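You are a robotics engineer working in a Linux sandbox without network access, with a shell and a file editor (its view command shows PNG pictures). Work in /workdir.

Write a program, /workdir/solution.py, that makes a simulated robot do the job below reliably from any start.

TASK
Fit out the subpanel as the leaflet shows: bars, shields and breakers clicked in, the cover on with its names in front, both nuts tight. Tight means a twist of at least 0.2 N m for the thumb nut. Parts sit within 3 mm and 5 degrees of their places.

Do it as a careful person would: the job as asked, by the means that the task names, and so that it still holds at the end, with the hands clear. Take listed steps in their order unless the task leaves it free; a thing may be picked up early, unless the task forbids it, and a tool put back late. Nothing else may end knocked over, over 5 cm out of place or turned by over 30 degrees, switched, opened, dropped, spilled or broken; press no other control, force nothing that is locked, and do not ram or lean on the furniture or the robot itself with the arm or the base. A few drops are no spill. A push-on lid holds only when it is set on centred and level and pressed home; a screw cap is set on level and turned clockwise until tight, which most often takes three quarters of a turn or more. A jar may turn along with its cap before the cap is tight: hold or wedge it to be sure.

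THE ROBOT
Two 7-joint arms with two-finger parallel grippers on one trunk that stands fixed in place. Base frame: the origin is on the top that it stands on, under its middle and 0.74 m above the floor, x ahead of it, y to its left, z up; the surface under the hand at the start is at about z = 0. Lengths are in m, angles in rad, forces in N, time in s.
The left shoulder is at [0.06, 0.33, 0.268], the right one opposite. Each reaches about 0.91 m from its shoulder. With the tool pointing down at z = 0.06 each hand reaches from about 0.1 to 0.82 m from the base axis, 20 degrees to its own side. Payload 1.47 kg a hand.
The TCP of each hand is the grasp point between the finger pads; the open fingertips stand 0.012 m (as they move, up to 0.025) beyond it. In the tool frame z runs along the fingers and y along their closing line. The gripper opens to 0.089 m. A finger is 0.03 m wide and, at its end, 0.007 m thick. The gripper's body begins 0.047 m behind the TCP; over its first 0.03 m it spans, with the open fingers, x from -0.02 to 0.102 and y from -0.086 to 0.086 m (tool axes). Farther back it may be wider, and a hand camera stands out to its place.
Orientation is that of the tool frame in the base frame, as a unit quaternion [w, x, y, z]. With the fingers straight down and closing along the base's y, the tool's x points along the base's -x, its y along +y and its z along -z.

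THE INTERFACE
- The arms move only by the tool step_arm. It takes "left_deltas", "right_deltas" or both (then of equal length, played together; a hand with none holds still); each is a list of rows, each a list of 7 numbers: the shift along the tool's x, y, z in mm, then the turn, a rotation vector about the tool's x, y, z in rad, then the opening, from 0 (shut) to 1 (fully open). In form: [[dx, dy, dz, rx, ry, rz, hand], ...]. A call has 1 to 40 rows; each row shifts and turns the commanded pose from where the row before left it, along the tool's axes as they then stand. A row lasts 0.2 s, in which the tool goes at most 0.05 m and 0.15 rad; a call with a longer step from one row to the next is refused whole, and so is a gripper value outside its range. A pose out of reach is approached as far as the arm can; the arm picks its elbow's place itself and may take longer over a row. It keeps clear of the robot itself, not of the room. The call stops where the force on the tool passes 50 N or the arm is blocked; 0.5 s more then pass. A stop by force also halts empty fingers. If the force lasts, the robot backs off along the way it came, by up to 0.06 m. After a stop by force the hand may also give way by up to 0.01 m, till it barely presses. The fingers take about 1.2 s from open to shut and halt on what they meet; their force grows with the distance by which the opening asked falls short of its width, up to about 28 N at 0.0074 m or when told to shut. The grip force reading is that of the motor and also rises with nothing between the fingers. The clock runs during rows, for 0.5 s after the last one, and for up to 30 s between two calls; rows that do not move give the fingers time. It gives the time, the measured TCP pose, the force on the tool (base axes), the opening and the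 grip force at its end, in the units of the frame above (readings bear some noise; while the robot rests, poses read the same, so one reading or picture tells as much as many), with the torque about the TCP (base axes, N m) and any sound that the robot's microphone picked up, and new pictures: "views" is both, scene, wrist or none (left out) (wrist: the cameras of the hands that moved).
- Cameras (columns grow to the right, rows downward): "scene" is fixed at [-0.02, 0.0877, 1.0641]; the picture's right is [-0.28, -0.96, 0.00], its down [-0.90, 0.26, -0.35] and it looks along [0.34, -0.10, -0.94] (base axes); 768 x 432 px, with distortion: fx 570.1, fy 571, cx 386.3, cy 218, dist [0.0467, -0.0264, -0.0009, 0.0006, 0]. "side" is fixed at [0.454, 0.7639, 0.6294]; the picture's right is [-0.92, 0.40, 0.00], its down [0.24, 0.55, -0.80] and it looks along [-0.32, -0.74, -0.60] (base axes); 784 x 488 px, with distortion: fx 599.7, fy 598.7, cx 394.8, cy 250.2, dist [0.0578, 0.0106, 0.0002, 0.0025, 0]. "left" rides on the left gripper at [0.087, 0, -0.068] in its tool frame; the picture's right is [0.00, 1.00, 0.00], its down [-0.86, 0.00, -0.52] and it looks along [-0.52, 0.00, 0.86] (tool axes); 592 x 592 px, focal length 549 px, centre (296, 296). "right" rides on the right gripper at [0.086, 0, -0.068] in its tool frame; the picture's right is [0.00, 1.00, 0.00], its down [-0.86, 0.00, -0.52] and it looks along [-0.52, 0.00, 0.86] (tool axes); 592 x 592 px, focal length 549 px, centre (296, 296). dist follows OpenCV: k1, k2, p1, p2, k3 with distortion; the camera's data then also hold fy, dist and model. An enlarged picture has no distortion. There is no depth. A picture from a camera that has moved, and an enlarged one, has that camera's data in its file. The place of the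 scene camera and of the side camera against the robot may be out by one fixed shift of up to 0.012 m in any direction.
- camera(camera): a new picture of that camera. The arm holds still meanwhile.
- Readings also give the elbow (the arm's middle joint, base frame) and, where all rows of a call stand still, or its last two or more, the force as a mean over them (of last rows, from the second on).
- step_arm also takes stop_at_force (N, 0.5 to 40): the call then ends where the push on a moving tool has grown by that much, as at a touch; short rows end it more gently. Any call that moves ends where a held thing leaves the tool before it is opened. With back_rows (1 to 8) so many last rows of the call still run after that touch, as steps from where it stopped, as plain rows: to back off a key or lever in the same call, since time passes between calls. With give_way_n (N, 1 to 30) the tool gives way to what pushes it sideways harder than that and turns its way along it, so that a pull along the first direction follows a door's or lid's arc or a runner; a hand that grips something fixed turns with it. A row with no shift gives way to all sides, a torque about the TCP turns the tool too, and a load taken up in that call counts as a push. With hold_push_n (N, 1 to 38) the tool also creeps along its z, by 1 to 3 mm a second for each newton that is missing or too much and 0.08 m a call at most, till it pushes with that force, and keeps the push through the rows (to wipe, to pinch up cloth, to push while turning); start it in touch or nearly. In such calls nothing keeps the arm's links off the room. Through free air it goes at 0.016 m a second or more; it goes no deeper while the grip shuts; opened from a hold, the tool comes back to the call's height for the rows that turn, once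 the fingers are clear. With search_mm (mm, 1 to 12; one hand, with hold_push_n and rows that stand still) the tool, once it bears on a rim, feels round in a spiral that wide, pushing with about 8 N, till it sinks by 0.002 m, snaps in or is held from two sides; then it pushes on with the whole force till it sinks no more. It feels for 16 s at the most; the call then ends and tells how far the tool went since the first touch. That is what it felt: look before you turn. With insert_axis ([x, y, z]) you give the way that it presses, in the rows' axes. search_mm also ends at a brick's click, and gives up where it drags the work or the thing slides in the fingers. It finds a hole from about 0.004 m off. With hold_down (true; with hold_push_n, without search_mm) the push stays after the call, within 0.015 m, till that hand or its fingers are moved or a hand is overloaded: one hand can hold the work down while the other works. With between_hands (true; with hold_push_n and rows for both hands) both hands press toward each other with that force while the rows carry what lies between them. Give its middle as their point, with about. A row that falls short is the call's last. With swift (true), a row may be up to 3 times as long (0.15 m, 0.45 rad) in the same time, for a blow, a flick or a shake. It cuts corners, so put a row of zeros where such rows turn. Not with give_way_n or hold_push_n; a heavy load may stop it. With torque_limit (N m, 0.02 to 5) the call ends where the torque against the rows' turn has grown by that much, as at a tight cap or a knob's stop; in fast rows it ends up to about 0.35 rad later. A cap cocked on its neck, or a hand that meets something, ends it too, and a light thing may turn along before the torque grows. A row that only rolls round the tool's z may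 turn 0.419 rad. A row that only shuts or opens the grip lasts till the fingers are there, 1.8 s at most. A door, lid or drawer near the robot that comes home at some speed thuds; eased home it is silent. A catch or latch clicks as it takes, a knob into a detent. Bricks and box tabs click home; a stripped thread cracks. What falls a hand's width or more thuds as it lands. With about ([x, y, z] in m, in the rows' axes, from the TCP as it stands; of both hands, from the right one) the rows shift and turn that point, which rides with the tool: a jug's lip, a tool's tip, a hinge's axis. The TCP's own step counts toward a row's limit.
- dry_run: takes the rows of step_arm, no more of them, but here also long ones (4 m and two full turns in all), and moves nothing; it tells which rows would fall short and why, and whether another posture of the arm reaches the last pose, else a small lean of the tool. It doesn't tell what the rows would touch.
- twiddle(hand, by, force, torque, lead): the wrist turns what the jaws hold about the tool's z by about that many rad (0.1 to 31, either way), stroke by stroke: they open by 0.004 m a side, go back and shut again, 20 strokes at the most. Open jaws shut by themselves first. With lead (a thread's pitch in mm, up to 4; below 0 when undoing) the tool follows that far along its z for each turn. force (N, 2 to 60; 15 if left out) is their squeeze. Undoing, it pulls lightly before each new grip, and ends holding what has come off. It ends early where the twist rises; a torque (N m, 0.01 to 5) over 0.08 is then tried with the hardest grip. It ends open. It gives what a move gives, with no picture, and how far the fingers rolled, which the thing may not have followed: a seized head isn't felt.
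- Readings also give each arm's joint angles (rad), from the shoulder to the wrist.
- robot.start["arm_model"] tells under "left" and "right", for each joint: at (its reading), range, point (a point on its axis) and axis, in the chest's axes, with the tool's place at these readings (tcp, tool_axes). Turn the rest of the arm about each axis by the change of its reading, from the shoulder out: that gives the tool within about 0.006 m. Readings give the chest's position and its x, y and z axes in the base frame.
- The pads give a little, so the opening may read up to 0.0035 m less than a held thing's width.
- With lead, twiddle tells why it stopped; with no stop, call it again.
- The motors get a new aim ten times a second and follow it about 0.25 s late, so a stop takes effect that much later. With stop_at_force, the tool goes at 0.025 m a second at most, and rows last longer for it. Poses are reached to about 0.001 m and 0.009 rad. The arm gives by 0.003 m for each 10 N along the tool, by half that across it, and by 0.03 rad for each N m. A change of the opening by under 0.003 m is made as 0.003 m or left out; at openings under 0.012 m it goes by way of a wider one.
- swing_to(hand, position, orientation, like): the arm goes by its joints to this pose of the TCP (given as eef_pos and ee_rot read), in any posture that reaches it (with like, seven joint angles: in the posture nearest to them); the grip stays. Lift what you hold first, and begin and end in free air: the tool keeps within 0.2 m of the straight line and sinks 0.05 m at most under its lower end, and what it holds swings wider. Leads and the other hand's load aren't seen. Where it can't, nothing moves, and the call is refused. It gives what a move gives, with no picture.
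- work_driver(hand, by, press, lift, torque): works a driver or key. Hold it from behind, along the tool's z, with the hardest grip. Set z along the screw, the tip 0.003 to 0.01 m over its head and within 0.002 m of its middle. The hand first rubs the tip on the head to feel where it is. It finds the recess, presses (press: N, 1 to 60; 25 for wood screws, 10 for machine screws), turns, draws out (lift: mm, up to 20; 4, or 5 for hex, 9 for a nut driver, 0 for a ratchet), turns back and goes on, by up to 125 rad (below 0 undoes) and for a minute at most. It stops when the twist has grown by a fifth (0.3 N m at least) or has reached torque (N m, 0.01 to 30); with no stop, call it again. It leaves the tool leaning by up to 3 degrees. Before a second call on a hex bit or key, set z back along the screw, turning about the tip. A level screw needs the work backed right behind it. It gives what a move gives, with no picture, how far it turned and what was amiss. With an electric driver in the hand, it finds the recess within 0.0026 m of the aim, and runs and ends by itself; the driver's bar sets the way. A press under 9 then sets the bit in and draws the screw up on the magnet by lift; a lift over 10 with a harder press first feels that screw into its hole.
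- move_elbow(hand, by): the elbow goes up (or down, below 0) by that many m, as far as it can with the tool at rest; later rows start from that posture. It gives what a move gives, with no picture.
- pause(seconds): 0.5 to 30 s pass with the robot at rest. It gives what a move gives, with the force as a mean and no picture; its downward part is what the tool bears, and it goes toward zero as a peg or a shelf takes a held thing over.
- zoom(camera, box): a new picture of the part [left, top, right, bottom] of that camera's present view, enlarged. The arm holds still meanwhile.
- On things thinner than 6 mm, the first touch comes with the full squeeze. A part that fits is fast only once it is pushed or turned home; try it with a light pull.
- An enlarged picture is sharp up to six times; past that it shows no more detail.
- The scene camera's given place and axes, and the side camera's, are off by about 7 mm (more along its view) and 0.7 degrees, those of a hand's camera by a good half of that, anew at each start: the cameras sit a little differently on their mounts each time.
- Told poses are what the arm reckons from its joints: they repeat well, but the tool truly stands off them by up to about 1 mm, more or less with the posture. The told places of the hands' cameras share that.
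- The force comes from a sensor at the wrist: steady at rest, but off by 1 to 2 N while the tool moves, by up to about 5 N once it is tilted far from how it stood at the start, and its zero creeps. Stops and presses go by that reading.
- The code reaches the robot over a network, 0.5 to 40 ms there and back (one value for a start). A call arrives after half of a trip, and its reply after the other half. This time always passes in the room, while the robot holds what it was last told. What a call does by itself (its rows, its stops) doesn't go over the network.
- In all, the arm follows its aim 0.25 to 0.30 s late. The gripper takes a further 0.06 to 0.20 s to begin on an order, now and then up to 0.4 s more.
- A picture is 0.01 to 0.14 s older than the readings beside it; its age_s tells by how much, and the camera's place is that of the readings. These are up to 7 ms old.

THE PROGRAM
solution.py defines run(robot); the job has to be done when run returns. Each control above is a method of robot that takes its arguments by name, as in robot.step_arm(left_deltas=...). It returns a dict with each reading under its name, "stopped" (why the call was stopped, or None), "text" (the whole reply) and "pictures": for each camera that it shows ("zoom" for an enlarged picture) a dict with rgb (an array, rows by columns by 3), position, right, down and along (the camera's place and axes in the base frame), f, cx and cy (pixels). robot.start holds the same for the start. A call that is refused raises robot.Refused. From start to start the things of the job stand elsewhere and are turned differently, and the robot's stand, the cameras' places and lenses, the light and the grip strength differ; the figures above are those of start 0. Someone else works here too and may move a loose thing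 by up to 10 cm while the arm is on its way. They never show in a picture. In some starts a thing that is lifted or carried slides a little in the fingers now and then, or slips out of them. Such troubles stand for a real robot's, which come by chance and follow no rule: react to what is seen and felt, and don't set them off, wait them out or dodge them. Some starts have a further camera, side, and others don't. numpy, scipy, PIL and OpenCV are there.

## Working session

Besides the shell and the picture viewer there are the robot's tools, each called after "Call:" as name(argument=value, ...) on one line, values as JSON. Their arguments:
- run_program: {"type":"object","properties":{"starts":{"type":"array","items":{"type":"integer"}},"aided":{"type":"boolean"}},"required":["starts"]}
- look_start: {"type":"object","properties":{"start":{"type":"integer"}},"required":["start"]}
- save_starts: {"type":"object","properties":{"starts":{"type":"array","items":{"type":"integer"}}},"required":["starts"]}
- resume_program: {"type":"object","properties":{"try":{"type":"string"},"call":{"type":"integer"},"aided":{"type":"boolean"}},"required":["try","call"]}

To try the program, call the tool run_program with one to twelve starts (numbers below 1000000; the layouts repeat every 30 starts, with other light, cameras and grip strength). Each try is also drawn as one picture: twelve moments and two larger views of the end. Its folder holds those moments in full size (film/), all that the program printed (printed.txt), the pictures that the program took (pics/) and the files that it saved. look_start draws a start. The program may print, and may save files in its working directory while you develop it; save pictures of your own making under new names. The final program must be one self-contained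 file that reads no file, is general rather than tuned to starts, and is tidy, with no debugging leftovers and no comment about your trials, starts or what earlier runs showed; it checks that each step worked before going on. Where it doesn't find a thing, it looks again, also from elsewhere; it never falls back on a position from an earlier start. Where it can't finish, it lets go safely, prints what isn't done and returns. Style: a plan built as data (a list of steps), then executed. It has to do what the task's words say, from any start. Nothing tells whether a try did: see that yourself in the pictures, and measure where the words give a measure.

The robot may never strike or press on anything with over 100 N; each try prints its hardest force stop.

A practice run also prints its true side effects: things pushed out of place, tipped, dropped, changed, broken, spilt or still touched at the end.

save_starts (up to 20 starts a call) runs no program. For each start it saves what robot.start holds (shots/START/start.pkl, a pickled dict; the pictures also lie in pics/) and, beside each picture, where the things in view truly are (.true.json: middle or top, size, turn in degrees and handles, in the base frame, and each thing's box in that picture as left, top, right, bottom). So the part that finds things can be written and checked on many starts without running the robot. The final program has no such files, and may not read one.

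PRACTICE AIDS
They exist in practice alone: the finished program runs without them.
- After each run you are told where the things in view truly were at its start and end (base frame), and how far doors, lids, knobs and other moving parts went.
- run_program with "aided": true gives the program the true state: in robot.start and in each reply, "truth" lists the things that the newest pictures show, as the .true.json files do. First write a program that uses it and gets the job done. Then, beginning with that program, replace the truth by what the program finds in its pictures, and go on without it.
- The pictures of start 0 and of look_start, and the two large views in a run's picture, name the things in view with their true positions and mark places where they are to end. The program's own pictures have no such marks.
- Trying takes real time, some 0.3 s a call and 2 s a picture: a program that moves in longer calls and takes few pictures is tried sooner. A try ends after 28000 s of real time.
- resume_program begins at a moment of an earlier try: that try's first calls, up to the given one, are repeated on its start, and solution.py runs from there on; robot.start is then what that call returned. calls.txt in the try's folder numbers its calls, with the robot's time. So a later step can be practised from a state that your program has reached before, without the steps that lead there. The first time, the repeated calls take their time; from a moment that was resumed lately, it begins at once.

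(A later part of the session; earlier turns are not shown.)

```bash
cd /workdir; cat src/c_vision.py src/c_vision2.py
```

```text
# ---------------------------------------------------------------- vision

class View:
    """A picture with its camera; screens are the (shape, pose) pairs that block the sight."""

    def __init__(self, picture, mount=np.eye(4), screens=()):
        self.focal = np.array([picture["f"], picture.get("fy", picture["f"])])
        self.centre = np.array([picture["cx"], picture["cy"]]) - 0.5
        rgb = np.asarray(picture["rgb"], np.float32)
        if picture.get("dist") is not None:
            matrix = np.vstack([np.c_[np.diag(self.focal), self.centre], Z])
            rgb = cv2.undistort(rgb, matrix, np.asarray(picture["dist"], float))
        self.rgb = cv2.GaussianBlur(rgb, (0, 0), 0.7)
        self.size = np.array(rgb.shape[1::-1])
        self.told = shift(*np.array(picture["position"]) * 1000)
        axes = np.stack([picture["right"], picture["down"], picture["along"]], 1)
        self.told[:3, :3] = Rotation.from_matrix(axes).as_matrix()
        self.pose, self.screens = self.told @ mount, list(screens)

    @property
    def eye(self):
        return self.pose[:3, 3]

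    def project(self, points):
        local = (points - self.eye) @ self.pose[:3, :3]
        return local[..., :2] / np.maximum(local[..., 2:], 1) * self.focal + self.centre

    def rays(self, pixels):
        flat = (np.atleast_2d(pixels) - self.centre) / self.focal
        return np.c_[flat, np.ones(len(flat))] @ self.pose[:3, :3].T

    def at_height(self, pixels, height):
        rays = self.rays(pixels)
        return self.eye + rays * (height - self.eye[2]) / np.minimum(rays[:, 2:], -0.05)

    def scale(self, points):
        """Pixels to the mm at these points."""
        return self.focal[0] / np.maximum((points - self.eye) @ self.pose[:3, 2], 30)

    def frames(self, pixels, border=3):
        return ((pixels > border) & (pixels < self.size - 1 - border)).all(-1)

    def cast(self, rays, solids, grow=1.0):
        """How far along each ray a screen or one of the solids is met, and the colour there."""
        reach, colours = np.full(len(rays), np.inf), np.full(len(rays), "", "U8")
        for shape, pose in [*self.screens, *solids]:
            aside = norm(np.cross(unit(rays), apply(pose, shape.middle) - self.eye), axis=1)
            near = np.flatnonzero(aside < shape.radius + 2 * grow)
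            if len(near):
                met, prisms = shape.cast(pose, self.eye, rays[near], grow)
                first = met < reach[near]
                reach[near[first]], colours[near[first]] = met[first], shape.colours[prisms[first]]
        return reach, colours

    def sees(self, points, screens=()):
        seen = self.frames(self.project(points))
        seen[seen] = self.cast(points[seen] - self.eye, screens)[0] > 1
        return seen

    def sample(self, look, pixels):
        columns, rows = np.moveaxis(np.rint(pixels.clip(0, self.size - 1)).astype(int), -1, 0)
        return self.likeness[look][rows, columns]

    def likeness(self):
        """For each look that a surface may have, how well each pixel fits it, from 0 to 1."""
        hue, depth, value = cv2.split(cv2.cvtColor(self.rgb / 255, cv2.COLOR_RGB2HSV))
        depth = depth * ramp(value, 0.03, 0.15)

        def tint(middle, width, pale, full):
            off = np.abs((hue - middle + 180) % 360 - 180)
            return ramp(off, width + 6, width) * ramp(depth, pale, full)

        looks = {"red": tint(352, 14, 0.1, 0.2), "green": tint(135, 35, 0.1, 0.22),
                 "blue": tint(225, 15, 0.24, 0.34), "yellow": tint(49, 8, 0.5, 0.64),
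                 "brass": tint(43, 7, 0.25, 0.4) * ramp(value, 0.15, 0.3),
                 "orange": tint(17, 8, 0.55, 0.68)}
        wood = tint(32, 22, 0.08, 0.22)
        grey = (1 - wood) * ramp(depth, 0.45, 0.3) * (1 - looks["red"]) * (1 - looks["green"])
        light = value / cv2.blur(value, (81, 81)).clip(0.05)
        pale = value * (1 - depth)
        looks.update(grey=grey, foreign=1 - wood, bright=ramp(light, 0.9, 1.3), value=value,
                     paper=ramp(pale / np.percentile(pale, 90), 0.6, 0.8) * ramp(depth, 0.3, 0.2),
                     white=ramp(pale / cv2.blur(pale, (81, 81)).clip(0.05), 1.0, 1.8),
                     dark=np.maximum(grey * ramp(light, 1.4, 0.8), ramp(light, 0.6, 0.35)))
        return {name: look.astype(np.float32) for name, look in looks.items()}


Cue = namedtuple("Cue", "look colours weight")


def stencils(view, shape, pose, cues, cell, screens=None):
    """For each cue, pixels round a shape, and weights that favour the cue's look on it alone.

    With screens, only what is in sight counts. Pale flanks mirror the wood, so they count little.
    """
    middle = apply(pose, shape.middle)
    half = int(1.15 * shape.radius * view.scale(middle) / cell) + 4
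    steps = np.arange(-half, half + 1) * cell
    pixels = view.project(middle) + lattice(steps, steps)
    rays = view.rays(pixels)
    reach, met = shape.cast(pose, view.eye, rays)
    flank = shape.cast(shift(z=0.2) @ pose, view.eye, rays)[0] > reach - 0.1
    seen = np.ones(len(rays), bool)
    if screens is not None:
        limit = np.where(met < 0, view.focal[0] / view.scale(middle), reach)
        seen = view.frames(pixels) & (view.cast(rays, screens, 0.0)[0] > limit)
    for cue in cues:
        on = np.isin(shape.colours, cue.colours)[met]
        grown = cv2.dilate(np.uint8(on).reshape(len(steps), -1), np.ones((5, 5), np.uint8))
        ring = (grown.ravel() > on) * seen
        inside = on * seen * np.where(flank & ("white" in cue.colours), 0.1, 1)
        weights = inside / max(inside.sum(), 1) - ring / max(ring.sum(), 1)
        yield pixels, np.float32(cue.weight * weights).reshape(len(steps), -1)


def cell_size(view, shape, pose):
    return np.clip(shape.radius / 18, 1.5, 8) * view.scale(apply(pose, shape.middle))


def colour_score(view, shape, pose, cues, screens):
    """How well the colours in a view agree with a shape at this pose."""
    found = stencils(view, shape, pose, cues, cell_size(view, shape, pose), screens)
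    return sum(view.sample(cue.look, pixels) @ weights.ravel()
               for cue, (pixels, weights) in zip(cues, found))


def colour_scores(view, shape, poses, cues, span):
    """Slides each pose over the table by up to span; gives its best score and place there."""
    middle = apply(poses[0], shape.middle)
    cell = cell_size(view, shape, poses[0])
    slide = int(span * view.scale(middle) / cell)
    half = slide + int(1.3 * shape.radius * view.scale(middle) / cell) + 6
    corner = view.project(middle) - half * cell
    grid = np.c_[np.eye(2) * cell / 2, corner - cell / 4]
    crops = [cv2.resize(cv2.warpAffine(view.likeness[cue.look], grid, (4 * half + 2,) * 2,
                                       flags=cv2.WARP_INVERSE_MAP | cv2.INTER_LINEAR),
                        None, fx=0.5, fy=0.5, interpolation=cv2.INTER_AREA) for cue in cues]
    window = slice(half - slide, half + slide + 1)
    for pose in poses:
        answer = sum(cv2.filter2D(crop, -1, weights)[window, window] for crop, (_, weights)
                     in zip(crops, stencils(view, shape, pose, cues, cell)))
        _, score, _, best = cv2.minMaxLoc(answer)
        before = apply(pose, shape.middle)
        after = view.at_height(corner + (np.array(best) + half - slide) * cell, before[2])[0]
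        yield score, shift(*(after - before)) @ pose


class Probe:
    """The contrast in a picture across the visible edges of a shape."""

    def __init__(self, view, shape, pose, reach, screens=()):
        edges = shape.edges
        sight = apply(inverse(pose), view.eye) - edges[:, :3]
        first, second = ((sight * edges[:, i:i + 3]).sum(1) > 0 for i in (6, 9))
        edges = edges[np.where(edges[:, 12] > 0, first ^ second, first | second)]
        edges = edges[view.sees(apply(pose, edges[:, :3]), screens)]
        rays = apply(pose, edges[:, :3]) - view.eye
        self.edges = edges[shape.cast(pose, view.eye, rays, -0.2)[0] > 1]
        self.points, self.reach = apply(pose, self.edges[:, :3]), reach
        self.pixels = view.project(self.points)
        along = unit(view.project(self.points + self.edges[:, 3:6] @ pose[:3, :3].T) - self.pixels)
        across = np.c_[-along[:, 1], along[:, 0]]
        self.gain = np.stack([((view.project(self.points + 0.1 * axis) - self.pixels)
                               * across).sum(1) * 10 for axis in (X, Y, Z)], 1)
        self.contrast = np.zeros((len(self.points), 2 * reach + 1))
        if len(self.points):
            steps = np.arange(-reach - 0.5, reach + 1)[:, None]
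            lines = self.pixels[:, None] + steps * across[:, None]
            colours = sum(cv2.remap(view.rgb, np.float32(lines + aside * along[:, None]), None,
                                    cv2.INTER_LINEAR, borderMode=cv2.BORDER_REPLICATE)
                          for aside in (-1.5, 0, 1.5)) / 3
            self.contrast = norm(np.diff(colours, axis=1), axis=2)

    def jacobian(self, origin):
        """Pixels across each edge for a nudge of the shape about origin."""
        return np.c_[self.gain, np.cross(self.points - origin, self.gain)]

    def peaks(self):
        """Where the contrast peaks along each line, and how clearly (0 for no peak)."""
        before, here, after = self.contrast[:, :-2], self.contrast[:, 1:-1], self.contrast[:, 2:]
        fine = 0.5 * (after - before) / np.maximum(2 * here - before - after, 1e-3)
        nearby = maximum_filter1d(self.contrast, 7, axis=1)[:, 1:-1]
        peak = (here > before) & (here >= after) & (here > 0.5 * nearby) & (here > 3)
        return np.arange(1 - self.reach, self.reach) + fine * peak, peak * here / (here + 12)

    def match(self, moved, width):
        """How far each edge, moved by so many pixels, is off its peak, and the weight of that."""
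        places, clarity = self.peaks
        off = places - moved[:, None]
        weights = clarity * np.exp(-0.5 * (off / width) ** 2)
        best = np.arange(len(off)), weights.argmax(1)
        return off[best], weights[best]


def slack(across, up, tilt, heading):
    """How far a pose may be off: in mm across and up, in degrees of tilt and heading."""
    return slack_in(np.eye(4), (across, across, up), (tilt, tilt, heading))


def slack_in(axes, shifts, turns):
    """The same along and about the axes of a pose; each column is one likely nudge."""
    return np.kron(np.eye(2), axes[:3, :3]) * np.r_[shifts, np.multiply(turns, DEG)]


def rough_step(probes, origin, doubt):
    """The nudge that lays the most edges on contrast, found by narrowing random search."""
    jacobian = np.vstack([probe.jacobian(origin) for probe in probes]) @ doubt
    clarity = np.vstack([probe.peaks[1] for probe in probes])
    thin = len(clarity) // 700 + 1
    jacobian, clarity = jacobian[::thin], np.pad(clarity[::thin], ((0, 0), (3, 3)))
    draw, lines = np.random.default_rng(0), np.arange(len(clarity))[:, None]
    steps = draw.normal(size=(1500, 6))
    for share, blur in ((0.4, 1.6), (0.2, 1.2), (0.1, 0.9), (0.05, 0.7)):
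        places = np.rint(jacobian @ steps.T).astype(int) + clarity.shape[1] // 2
        scores = gaussian_filter1d(clarity, blur)[lines, places.clip(0, clarity.shape[1] - 1)]
        best = steps[np.argsort(-scores.sum(0) * (1 - 0.004 * (steps ** 2).sum(1)))[:20]]
        steps = np.vstack([best, best.repeat(30, 0) + draw.normal(size=(600, 6)) * share])
    return doubt @ best[0]


Fit = namedtuple("Fit", "pose support count")


def fit(views, shape, pose, doubt, screens=()):
    """Lays the shape's edges on those in the views; support is the share that found one."""
    guess, scale = pose, max(view.scale(apply(pose, shape.middle)) for view in views)
    sizes, stiffness = norm(doubt, axis=0), 2 * inverse(doubt @ doubt.T)
    wide = int(np.clip(2 * scale * (sizes[:3].max() + shape.radius * sizes[3:].max()), 6, 60))
    for reach in (wide, wide // 3 + 5, 5):
        probes = [Probe(view, shape, pose, reach, screens) for view in views]
        jacobians = [probe.jacobian(pose[:3, 3]) for probe in probes]
        jacobian = np.vstack(jacobians)
        if len(jacobian) < 10:
            return Fit(guess, 0.0, 0)
        drift, step = step_between(guess, pose), np.zeros(6)
        if reach > 5:
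            step = rough_step(probes, pose[:3, 3], doubt * (1 if reach == wide else 0.3))
        for width in (1.5, 1.2, 1.0, 0.8, 0.8):
            off, weights = np.hstack([probe.match(part @ step, width)
                                      for probe, part in zip(probes, jacobians)])
            step = step + np.linalg.solve(jacobian.T * weights @ jacobian + stiffness,
                                          jacobian.T * weights @ off - stiffness @ (drift + step))
        pose = nudged(pose, step)
    return Fit(pose, float(np.minimum(2 * weights, 1).mean()), len(weights))


def calibrate(views, shape, pose):
    """How the camera truly sits on the hand, and the pose of the shape that the views show."""
    mount = np.eye(4)
    doubt = np.r_[slack(50, 0.7, 0.1, 20).diagonal(), 4, 4, 5, np.full(3, 0.6 * DEG)]
    for loose in (slack(5, 4, 0.6, 1.5), slack(1.5, 1.5, 0.3, 0.5)):
        normal, pull = np.diag(1 / doubt ** 2), np.zeros(12)
        pull[2:5] = -np.r_[pose[2, 3], swing(Z, pose[:3, 2])[:2]] / doubt[2:5] ** 2
        pull[6:] = -step_between(np.eye(4), mount) / doubt[6:] ** 2
        for view in views:
            seen = fit([view], shape, pose, loose)
            probe = Probe(view, shape, seen.pose, 3)
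            by_shape = probe.jacobian(pose[:3, 3])
            by_mount = -probe.jacobian(view.eye) @ np.kron(np.eye(2), view.pose[:3, :3])
            jacobian = np.c_[by_shape, by_mount]
            weight = 20 * ramp(seen.support, 0.25, 0.45) / max(len(jacobian), 1)
            normal += weight * jacobian.T @ jacobian
            pull += weight * jacobian.T @ by_shape @ step_between(pose, seen.pose)
        step = np.linalg.solve(normal, pull)
        pose, mount = nudged(pose, step[:6]), nudged(mount, step[6:])
        for view in views:
            view.pose = view.told @ mount
    return mount, pose


# ---------------------------------------------------------------- the kinds of things

Grip = namedtuple("Grip", "tool width penalty firm")
Kind = namedtuple("Kind", "name shape cues stances twins lookalikes grips pokes",
                  defaults=([np.eye(4)], [], [], []))
LEANS = (0, 15, -15, 30, -30, 45, -45)
ABOUT_FACE, UPSIDE_DOWN = turn(Z * np.pi), turn(X * np.pi)


def grips(closing, width, approach, tips, leans=(0,), firm=False):
    """Tool poses in a thing's frame, such that the fingers end level with one of the tips.

    In a firm grip the fingertips stand on a shoulder of the thing, so they can press it home.
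    """
    found = []
    for (rank, tip), lean, sign in itertools.product(enumerate(tips), leans, (1, -1)):
        tool, angle = shift(*tip), sign * lean * DEG
        tool[:3, :3] = np.stack([sign * np.cross(closing, approach), sign * closing, approach], 1)
        corner = -np.sign(angle) * 15
        tool = (tool @ shift(corner * np.cos(2 * angle)) @ turn(Y * angle)
                @ shift(-corner, 0, -tip_reach(width)))
        found.append(Grip(tool, width, 0.1 * rank + abs(angle) + 1.5 * (not firm), firm))
    return found


def twins(count):
    """The turns about its z that leave a thing as it was."""
    return [turn(Z * 2 * np.pi * i / count) for i in range(count)]


def stances(shape, *ways):
    """Poses on a floor at the origin, for each way to lie: (tilt, period of heading, count)."""
    groups = []
    for tilt, period, count in ways:
        points = apply(turn(tilt * DEG), shape.skin)
        x, y, _ = (points.min(0) + points.max(0)) / 2
        rest = shift(-x, -y, -points[:, 2].min()) @ turn(tilt * DEG)
        groups.append([turn(Z * period * DEG * i / count) @ rest for i in range(count)])
    return groups


def bar_kind(name, colour):
    shape = bar_shape(colour)
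    holds = (grips(Y, 8, -Z, [(0, 0, 13.2)], (0, 10, -10, 20, -20), firm=True)
             + grips(X, 70, -Z, [(0, 0, 2.5)], LEANS))
    for sign in (1, -1):
        holds += grips(X, 70, sign * Y, [(0, sign * 3, 6)], LEANS)
        holds += grips(Z, 23, sign * Y, [(x, sign * 3, 11.5) for x in (0, 18, -18)], LEANS)
    return Kind(name, shape, [Cue(colour, [colour], 0.5), Cue("foreign", [colour, "metal"], 0.5)],
                stances(shape, (0 * X, 180, 24), (90 * X, 360, 48)), twins(2), [], holds,
                grips(Y, 0, -Z, [(0, 0, 23)]))


def breaker_kind(name, colour):
    shape = breaker_shape(colour)
    holds = (grips(X, 46, -Z, [(0, -6, 42), (0, 6, 42)], firm=True)
             + grips(Y, 25, -Z, [(0, 0, 26)], LEANS))
    for sign in (1, -1):
        holds += grips(X, 76, sign * Y, [(0, sign * 7, z) for z in (20, 8, 36)], LEANS)
        holds += grips(Z, 52, sign * Y, [(-15, sign * 7, 26)], LEANS[:3])
        holds += grips(Y, 25, sign * X, [(-sign * 14, 0, 21)], LEANS[:3])
    return Kind(name, shape, [Cue(colour, [colour], 0.7), Cue("dark", ["black"], 0.3)],
                stances(shape, (0 * X, 360, 36), (90 * X, 360, 36), (-90 * X, 360, 36),
                        (90 * Y, 360, 24), (-90 * Y, 360, 24)), twins(1), [ABOUT_FACE], holds,
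                grips(X, 0, -Z, [(-7, -6, 52), (-7, 6, 52)]))


def round_kind(name, shape, cues, lookalikes):
    width, height = 2 * shape.prisms[0].offsets[0], max(prism.high for prism in shape.prisms)
    ways = [(0 * X, 360, 1), (90 * X, 360, 18)] + [(180 * X, 360, 1)] * len(lookalikes)
    holds = (grips(Y, width, -Z, [(0, 0, 4)], (0, 12, -12, 24, -24, 36, -36))[::2]
             + grips(Y, width, Z, [(0, 0, height - 3)], LEANS)[::2]
             + grips(Y, width, X, [(width / 2 - 3, 0, height / 2)], LEANS))
    return Kind(name, shape, cues, stances(shape, *ways), twins(24), lookalikes, holds,
                grips(Y, 0, -Z, [(0, 0, height)])[:1])


LEAFLET = Kind("leaflet", LEAFLET_SHAPE, [Cue("paper", ["paper"], 1.0)],
               [[shift(z=135) @ turn(Z * heading * DEG) @ turn(X * 59.3 * DEG)
                 for heading in range(-114, -63, 3)]])
BOX = Kind("box", BOX_SHAPE,
           [Cue("foreign", ["grey", "black", "green", "red", "blue", "metal"], 0.4),
            Cue("green", ["green"], 0.3), Cue("bright", ["copper", "white"], 0.3)],
           stances(BOX_SHAPE, (0 * X, 360, 72)))
COVER = Kind("cover", COVER_SHAPE,
             [Cue("grey", ["grey", "black", "white"], 0.5), Cue("brass", ["yellow"], 0.3),
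              Cue("white", ["white"], 0.2)], stances(COVER_SHAPE, (0 * X, 360, 72)),
             grips=grips(Y, 8, -Z, [(0, 60, 5.5), (0, -60, 5.5)], firm=True))
SHIELD = round_kind("lug shield", SHIELD_SHAPE, [Cue("yellow", ["yellow", "bore"], 1.0)],
                    [shift(z=20) @ UPSIDE_DOWN])
NUT = round_kind("thumb nut", NUT_SHAPE,
                 [Cue("dark", ["black"], 0.7), Cue("brass", ["brass"], 0.3)], [])
NEUTRAL_BAR, GROUND_BAR = bar_kind("neutral bar", "white"), bar_kind("ground bar", "green")
BREAKERS = {colour: breaker_kind(f"{amps} A breaker", colour)
            for amps, colour in ((15, "blue"), (20, "red"), (30, "green"))}


# ---------------------------------------------------------------- finding things

Sighting = namedtuple("Sighting", "pose colour support")
TINTS = {"red": ["red", "copper"], "green": ["green"], "blue": ["blue"],
         "yellow": ["yellow", "bore"], "brass": ["brass", "yellow", "copper"]}


def merit(sighting):
    return sighting.colour + sighting.support


def examine(views, kind, pose, doubt, screens):
    """Fits a thing's pose to some views and rates the match."""
    found = fit(views, kind.shape, pose, doubt, screens)
    colours = [colour_score(view, kind.shape, found.pose, kind.cues, screens) for view in views]
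    return Sighting(found.pose, float(np.mean(colours)), found.support)


def search(view, kind, spot, span, screens):
    """The best matches for a thing that lies in any of its ways within span of a spot."""
    trials = []
    for group in kind.stances:
        poses = [shift(*spot) @ pose for pose in group]
        scored = list(colour_scores(view, kind.shape, poses, kind.cues, span))
        scores = np.array([score for score, _ in scored])
        trials += itertools.compress(scored, scores >= maximum_filter1d(scores, 7, mode="wrap"))
    trials.sort(key=lambda trial: -trial[0])
    doubt = slack(max(2, kind.shape.radius / 30), 4, 0.3, 3)
    return [examine([view], kind, pose, doubt, screens)
            for score, pose in trials[:4] if score > max(0.15, trials[0][0] - 0.15)]


def confirm(view, views, kind, pose, screens):
    """Fits a match from one view to all that show it; the others tell how high it lies."""
    points = apply(pose, kind.shape.skin)
    others = [other for other in views
              if other is not view and other.sees(points[::7] + 3 * Z, screens).mean() > 0.7]
    if others:
        ray = apply(pose, kind.shape.middle) - view.eye
        rises = [rise for rise in range(-15, 31, 3) if points[:, 2].min() + rise > -3] or [0]
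        pose = max((shift(*ray * rise / ray[2]) @ pose for rise in rises),
                   key=lambda moved: sum(colour_score(other, kind.shape, moved, kind.cues, screens)
                                         for other in others))
    return examine([view, *others], kind, pose, slack(2, 3, 0.5, 1.5), screens)


def likely_spots(view, kind, solids, count):
    """The places where a view shows the most of a thing's looks that the solids don't explain."""
    pixels = lattice(*(np.arange(0, length, 4) for length in view.size))
    rays = view.rays(pixels)
    reach, colours = view.cast(rays, solids, 2.0)
    floors = np.maximum(view.eye[2] + np.minimum(rays[:, 2], -0.05) * reach - 2, BOARD / 2)
    points = view.at_height(pixels, floors[:, None] + apply(kind.stances[0][0], kind.shape.middle)[2])
    look = sum(cue.weight * view.sample(cue.look, pixels)
               * (~np.isin(colours, TINTS[cue.look]) if cue.look in TINTS else colours == "")
               for cue in kind.cues)
    look *= ~np.isin(colours, ["paper", "ink"]) & (floors < 100) & (norm(points, axis=1) < 900)
    look = np.float32(look).reshape(-1, len(range(0, view.size[0], 4)))
    size = kind.shape.radius * view.scale(view.at_height(view.size / 2, BOARD)[0])
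    blobs = (cv2.GaussianBlur(look, (0, 0), size / 10, borderType=cv2.BORDER_CONSTANT)
             - 0.7 * cv2.GaussianBlur(look, (0, 0), size / 4)).ravel()
    for _ in range(count):
        best = blobs.argmax()
        if blobs[best] < 0.03:
            return
        yield np.r_[points[best, :2], floors[best]]
        blobs[norm(pixels - pixels[best], axis=1) < 0.9 * size] = 0


def read_order(view, leaflet):
    """The breakers in the leaflet's picture from above, left to right; None if unclear."""
    patches = (lattice(TOP_VIEW[0] + TOP_VIEW_SCALE * np.array(SLOTS), TOP_VIEW[1] - 5, 0)[:, None]
               + lattice((-3, 0, 3), (-2, 0, 2), 0))
    readings = [np.array([view.sample(colour, view.project(apply(leaflet, patches + off))).mean(1)
                          for colour in BREAKERS]) for off in lattice(range(-4, 5), (-3, 0, 3), 0)]
    best = max(readings, key=lambda reading: reading.max(0).sum())
    second, first = np.sort(best, axis=0)[1:]
    if (first - second).min() < 0.3:
        return None
    return [list(BREAKERS.values())[i] for i in best.argmax(0)]


def find_cloth(views, solids):
    """Points that look like the wiping cloth in every view that shows them."""
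    points = lattice(range(100, 700, 10), range(-700, 700, 10), range(10, 130, 10))
    votes = np.zeros(len(points))
    for view in views:
        pixels = view.project(points)
        orange = view.frames(pixels) & (view.sample("orange", pixels) > 0.4)
        votes[orange] += np.isinf(view.cast(points[orange] - view.eye, solids, 5.0)[0])
    points = points[votes >= 2]
    for view in views:
        orange = np.max([view.sample("orange", view.project(points) + off)
                         for off in lattice((-2, 2), (-2, 2))], axis=0) > 0.2
        points = points[orange | ~view.sees(points, solids)]
    return points
```

```bash
cd /workdir; cat src/d_motion.py src/e_bench.py
```

```text
# ---------------------------------------------------------------- arms

FULL_OPENING = 88.9
TOOL_GIVE, JOINT_GIVE = (0.15, 0.15, 0.3), 0.85e-6


class Chain:
    """The kinematics of one arm, for many poses at once."""

    def __init__(self, model, chest):
        self.at = np.array(model["at"])
        self.low, self.high = np.array(model["range"]).T
        self.axes = unit(np.array(model["axis"]))
        self.points = (np.array(model["point"]) + chest) * 1000
        self.tool = shift(*(np.array(model["tcp"]) + chest) * 1000)
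        self.tool[:3, :3] = Rotation.from_matrix(np.array(model["tool_axes"]).T).as_matrix()
        self.shoulder = self.points[0]
        self.sense = np.sign(self.axes[0, 2])

    def forward(self, joints):
        """The tool's poses and the Jacobians."""
        link = np.tile(np.eye(4), (len(joints), 1, 1))
        axes, points = [], []
        for axis, point, angles in zip(self.axes, self.points, (joints - self.at).T):
            axes.append(link[:, :3, :3] @ axis)
            points.append(link[:, :3, :3] @ point + link[:, :3, 3])
            hinge = np.tile(np.eye(4), (len(joints), 1, 1))
            hinge[:, :3, :3] = Rotation.from_rotvec(np.outer(angles, axis)).as_matrix()
            hinge[:, :3, 3] = point - hinge[:, :3, :3] @ point
            link = link @ hinge
        tools, axes = link @ self.tool, np.stack(axes, 1)
        levers = tools[:, None, :3, 3] - np.stack(points, 1)
        return tools, np.concatenate([np.cross(axes, levers), axes], 2).transpose(0, 2, 1)

    def bearing(self, tool):
        """The direction from the shoulder to the wrist, seen from above."""
        wrist = apply(tool, (0, 0, -247)) - self.shoulder
        return np.arctan2(wrist[1], wrist[0])

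    def attitude(self, tool, roll=0.0):
        """The tool's lean and its heading, wound as the wrist is when rolled by about roll."""
        lean = swing(-Z, tool[:3, 2])
        ahead = -(turn(-lean) @ tool)[:3, 0]
        expected = np.pi + self.bearing(tool) - self.sense * roll
        return lean, expected + wrap(np.arctan2(ahead[1], ahead[0]) - expected)

    def solve(self, tools):
        """Easy postures for these poses, and how strained they are (infinite out of reach)."""
        tools = np.array(tools)
        joints = np.tile([0.0, -0.3, 0.0, 2.2, 0.0, 1.2, 0.0], (len(tools), 1))
        for row, tool in zip(joints, tools):
            row[0] = self.sense * self.bearing(tool)
            row[6] = self.sense * (np.pi + self.bearing(tool) - self.attitude(tool)[1])
        scale = np.array([1, 1, 1, 250, 250, 250.0])
        ease = np.array([0, 0, 1, 0, 0.4, 0, 0])
        slack = np.array([0.3, 0.5, 0.3, 0.15, 0.3, 0.3, 0.3])
        for _ in range(25):
            reached, jacobians = self.forward(joints)
            miss = np.c_[tools[:, :3, 3] - reached[:, :3, 3],
                         turn_of(tools @ inverse(reached))] * scale
            jacobians = jacobians * scale[:, None]
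            over = joints - np.clip(joints, self.low + slack, self.high - slack)
            stiffness = 0.5 + ease + 30 * (over != 0)
            normal = jacobians.transpose(0, 2, 1) @ jacobians + stiffness[:, None] * np.eye(7)
            pull = np.einsum("nij,ni->nj", jacobians, miss) - ease * joints - 30 * over
            step = np.linalg.solve(normal, pull[..., None])[..., 0]
            joints += step / np.maximum(1, np.abs(step).max(1, keepdims=True) / 0.4)
        strain = (ease * joints ** 2).sum(1) + 2 * ((over / slack) ** 2).sum(1)
        strain += (2 * ramp(joints[:, 3], 1.2, 0.7) ** 2 + ramp(joints[:, 5], 0.25, -0.1)
                   + 0.05 * joints[:, 6] ** 2)
        good = (norm(miss, axis=1) < 1) & (np.abs(over) < 0.75 * slack).all(1)
        return joints, np.where(good & (joints[:, 3] > 0.7), strain, np.inf)


class Arm:
    """One arm with its gripper and camera."""

    def __init__(self, robot, side):
        self.robot, self.side, self.reply = robot, side, robot.start
        self.chain = Chain(robot.start["arm_model"][side], robot.start["chest position"])
        self.asked = self.opening
        self.mount = np.eye(4)
        self.sign = np.sign(self.chain.shoulder[1])
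        self.load = self.grip = None
        self.clicked = False
        self.setbacks = []

    def reading(self, name):
        return np.array(self.reply[f"{self.side}_{name}"], float)

    @property
    def pose(self):
        pose = shift(*self.reading("eef_pos") * 1000)
        pose[:3, :3] = Rotation.from_quat(np.roll(self.reading("ee_rot"), -1)).as_matrix()
        return pose

    @property
    def opening(self):
        return float(self.reading("opening")) * 1000

    @property
    def joints(self):
        return self.reading("joint angles")

    @property
    def solid(self):
        return hand_shape(round(self.opening)), self.pose

    def call(self, control, **arguments):
        """Runs one of the robot's controls; tells why it was stopped, if it was."""
        try:
            self.reply = control(**arguments)
        except self.robot.Refused as refusal:
            return f"refused: {refusal}"
        self.clicked |= any(sound in str(self.reply.get("heard")) for sound in ("snap", "click"))
        return self.reply["stopped"]

    def look(self):
        picture = self.robot.camera(camera=self.side)["pictures"][self.side]
        return View(picture, self.mount, [self.solid])

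    def path(self, goals, stride=35.0, twist=0.13):
        """Poses a row apart through the goals, turning the way that the wrist has room for."""
        poses, joints = [self.pose], self.joints
        lean, heading = self.chain.attitude(poses[0], joints[6] + joints[4] * np.cos(joints[5]))
        for goal in goals:
            origin = poses[-1][:3, 3]
            new_lean, new_heading = self.chain.attitude(goal)
            way = goal[:3, 3] - origin
            if abs(wrap(new_heading - heading)) < 0.3 and norm(way[:2]) < 60:
                new_heading = heading + wrap(new_heading - heading)
            angle = norm(new_lean - lean) + abs(new_heading - heading)
            count = int(max(norm(way) / stride, angle / twist)) + 1
            poses += [shift(*(origin + share * way)) @ turn(lean + share * (new_lean - lean))
                      @ turn(Z * (heading + share * (new_heading - heading))) @ DOWN
                      for share in np.arange(1, count + 1) / count]
            lean, heading = new_lean, new_heading
        return poses

    def rows(self, poses):
        steps = [inverse(start) @ end for start, end in zip(poses, poses[1:])]
        hand = np.clip(self.asked / FULL_OPENING, 0, 1)
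        return [np.r_[step[:3, 3], turn_of(step), hand].tolist() for step in steps]

    def play(self, rows, **options):
        for first in range(0, len(rows), 40):
            deltas = {f"{self.side}_deltas": rows[first:first + 40]}
            stopped = self.call(self.robot.step_arm, **deltas, **options)
            if stopped:
                return stopped
        return None

    def move(self, *goals, stride=35.0, **options):
        return self.play(self.rows(self.path(goals, stride)), **options)

    def open_to(self, opening):
        if opening != self.asked:
            self.asked = opening
            self.play(self.rows([np.eye(4)] * 2))

    def press(self, force):
        """Presses straight down and eases off again; the aim allows for how the arm gives."""
        axes, levers = self.pose[:3, :3], self.chain.forward(self.joints[None])[1][0, :3]
        way = -unit((axes * TOOL_GIVE @ axes.T + JOINT_GIVE * levers @ levers.T)[2])
        for push, rows in ((min(-force * way[2], 38), 10), (1.5, 6)):
            if self.play(self.rows([np.eye(4)] * (rows + 1)), hold_push_n=float(push),
                         insert_axis=(way @ axes).tolist()):
                break

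    def feel_in(self):
        """Feels round in a spiral till the load sinks in."""
        self.play(self.rows([np.eye(4)] * 11), hold_push_n=10, search_mm=4,
                  insert_axis=(-self.pose[2, :3]).tolist())

    def swing_to(self, goal, joints):
        attitude = np.roll(Rotation.from_matrix(goal[:3, :3]).as_quat(), 1)
        return self.call(self.robot.swing_to, hand=self.side, like=joints.tolist(),
                         position=(goal[:3, 3] / 1000).tolist(), orientation=attitude.tolist())


LENS = shift(86.5, 0, -68.3) @ turn(Y * -31.1 * DEG)


def viewpoint(target, distance, heading, slant):
    """The tool pose from which the hand camera sees the target, slant off the vertical."""
    return (shift(*target) @ turn(Z * heading) @ turn(Y * -slant) @ DOWN
            @ shift(z=-distance) @ inverse(LENS))


# ---------------------------------------------------------------- the bench

GAP, STANDOFF = 7.0, 70.0
APPROACH = [shift(z=-back) for back in (0, 20, 45, STANDOFF)]
SHOULDER_SHAPE = Shape([disc(240, -50, 60, "white")], 7.0)
# Behind the table stand a wall, with fittings that jut out over it, and shelves.
BACK_FENCE = lattice(590, range(-900, 900, 20), range(170, 700, 20))


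class Thing:
    """A thing on the bench; the pose of a lost one is where it was last known to be."""

    def __init__(self, kind, pose):
        self.kind, self.pose, self.lost = kind, pose, False

    @property
    def shape(self):
        return self.kind.shape

    @property
    def points(self):
        return apply(self.pose, self.shape.skin)

    @property
    def middle(self):
        return apply(self.pose, self.shape.middle)

    def attach(self, part, seat):
        """Makes a fitted part one with this thing."""
        prisms = self.shape.prisms + [prism.moved(seat) for prism in part.shape.prisms]
        self.kind = self.kind._replace(shape=Shape(prisms, self.shape.spacing))


def hand_clearance(tool, opening, points, floor=-np.inf):
    """The room round the hand; the farther from the fingertips, the more is kept in reserve."""
    hand = hand_shape(round(opening))
    near, distances = hand.near(tool, points, 25)
    heights = hand.skin @ tool[2, :3] + tool[2, 3] - floor
    behind = np.minimum(np.r_[near[:, 2], hand.skin[:, 2]], 0)
    return min((np.r_[distances, heights] + 0.06 * behind).min(), 25)


def crowding(tool, width, points, floor=-np.inf, ways=APPROACH):
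    """The cost of the room to grip or let go at a tool pose and to move these ways from it."""
    room = hand_clearance(tool, width, points, floor)
    for way in ways:
        if room > 0.7:
            room = min(room, hand_clearance(tool @ way, width + GAP * (width > 0), points, floor))
    return 2 / room if room > 0.7 else np.inf


def easiest(arm, tools, width, points, floor, ways=APPROACH):
    """The cost and the index of the best of some tool poses; the cost is infinite if none does."""
    tools = np.array(tools)
    chosen, best = np.flatnonzero(tools[:, 2, 2] < -0.3), (np.inf, 0)
    if len(chosen):
        stops = tools[chosen], tools[chosen] @ ways[-1], shift(z=STANDOFF) @ tools[chosen]
        strains = arm.chain.solve(np.concatenate(stops))[1].reshape(len(stops), -1).max(0)
        for setback in arm.setbacks:
            strains += 1.5 * (np.abs((tools[chosen] - setback) @ shift(100, 100, 100)[:, 3]).max(1) < 30)
        for strain, i in sorted(zip(strains, chosen)):
            if strain + 0.3 < best[0]:
                best = min(best, (strain + crowding(tools[i], width, points, floor, ways), i))
    return best


class Bench:
    """Where everything is, as far as it is known."""

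    def __init__(self, arms):
        self.arms, self.things, self.views = arms, [], []
        posts = [disc(110, 0, 40, "dark"), disc(70, 0, 600, "dark"),
                 block(120, 60, 0, 130, "dark", 50)]
        for arm in arms:
            x, y, height = arm.chain.shoulder
            posts += [disc(148, 0, 45, "white", x, y), disc(136, 45, 90, "white", x, y),
                      disc(120, 90, height + 60, "white", x, y)]
        self.posts = Shape(posts, 5.0)
        self.fixtures = np.vstack([self.posts.skin, BACK_FENCE])

    def all(self, kind):
        return [thing for thing in self.things if thing.kind.name == kind.name]

    @property
    def box(self):
        return self.all(BOX)[0]

    @property
    def lost(self):
        return [thing for thing in self.things if thing.lost]

    def other(self, arm):
        return self.arms[arm is self.arms[0]]

    def solids(self, *without):
        return [(thing.shape, thing.pose) for thing in self.things
                if not thing.lost and thing not in without]

    def points(self, arm, *without):
        """Points on all that an arm has to keep clear of, but for the other hand."""
        return np.vstack([self.fixtures, SHOULDER_SHAPE.skin + self.other(arm).chain.shoulder]
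                         + [apply(pose, shape.skin) for shape, pose in self.solids(*without)])

    def best_tool(self, arm, thing, grip, pose, ways=APPROACH):
        """The cost and the tool pose of the easiest way to hold a thing at a pose with a grip."""
        tools = [pose @ twin @ grip.tool for twin in thing.kind.twins]
        if min(tool[2, 2] for tool in tools) > -0.3:
            return np.inf, None
        floor = min(apply(pose, thing.shape.skin)[:, 2].min(), BOARD)
        cost, index = easiest(arm, tools, grip.width, self.points(arm, thing), floor, ways)
        return cost, tools[index]

    def room_along(self, arm, tools, points):
        """The least room round the hand and its load at each of these tool poses."""
        floor = 100 if self.lost else BOARD
        for tool in tools:
            room = hand_clearance(tool, arm.opening, points, floor)
            if arm.load:
                pose = tool @ inverse(arm.grip.tool)
                room = min(arm.load.shape.near(pose, points, 25)[1].min(initial=room),
                           apply(pose, arm.load.shape.skin)[:, 2].min() - floor)
            yield room

    def overlap(self, shape, pose):
        """The share of a shape's surface that would lie inside known things."""
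        points = apply(pose, shape.skin)
        inside = sum((solid.near(at, points, 0)[1] < -1.5).sum() for solid, at in self.solids())
        return inside / len(points)

    def sightings(self, views, kind, count):
        """The matches for a kind of thing in some views, the best first."""
        solids, found = self.solids() + [(self.posts, np.eye(4))], []
        for view in views:
            for spot in likely_spots(view, kind, solids, count + 2):
                if any(norm((apply(old.pose, kind.shape.middle) - spot)[:2]) < 0.8 * kind.shape.radius
                       for old in found if merit(old) > 1.2):
                    continue
                for match in search(view, kind, spot, 0.8 * kind.shape.radius, solids):
                    if merit(match) > 0.8:
                        found.append(confirm(view, views, kind, match.pose, solids))
        return sorted(found, key=merit, reverse=True)

    def spot_lost(self, views, things):
        """Looks for these things in some views, as far as they are lost."""
        for name, count in Counter(thing.kind.name for thing in things if thing.lost).items():
            wanted = [thing for thing in things if thing.lost and thing.kind.name == name]
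            kind = wanted[0].kind
            for seen in self.sightings(views, kind, count):
                taken = any(norm(apply(seen.pose, kind.shape.middle) - other.middle) < 15
                            for other in self.all(kind) if not other.lost)
                if (wanted and not taken and seen.colour > 0.35 and merit(seen) > 1.05
                        and self.overlap(kind.shape, seen.pose) < 0.1):
                    thing = wanted.pop()
                    thing.pose, thing.lost = seen.pose, False

    def free_spots(self, arm, thing):
        """Places on bare, even wood with room for a thing, the handiest first."""
        spots = lattice(range(180, 500, 20), range(-660, 660, 20), 0)
        room = cKDTree(self.points(arm, thing)[:, :2]).query(spots[:, :2])[0] - thing.shape.radius
        reach = norm((spots - arm.chain.shoulder)[:, :2], axis=1)
        costs = (norm(spots - thing.middle, axis=1) + 300 * ramp(room, 60, 15)
                 + 300 * ramp(reach, 280, 220))
        patch = lattice(*[np.linspace(-1, 1, 15)] * 2, 0)
        patch = patch[norm(patch, axis=1) < 1] * (thing.shape.radius + 8)
        given = []
        for i in np.argsort(costs):
            if room[i] < 15 or not 220 < reach[i] < 640 or any(norm(spots[i] - old) < 50
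                                                               for old in given):
                continue
            for view in self.views:
                if view.sees(spots[i] + patch).all():
                    pixels = view.project(spots[i] + patch)
                    dim, bright = np.percentile(view.sample("value", pixels), (3, 97))
                    if dim > 0.8 * bright and view.sample("foreign", pixels).mean() < 0.15:
                        given.append(spots[i])
                        yield spots[i]
                        break
```

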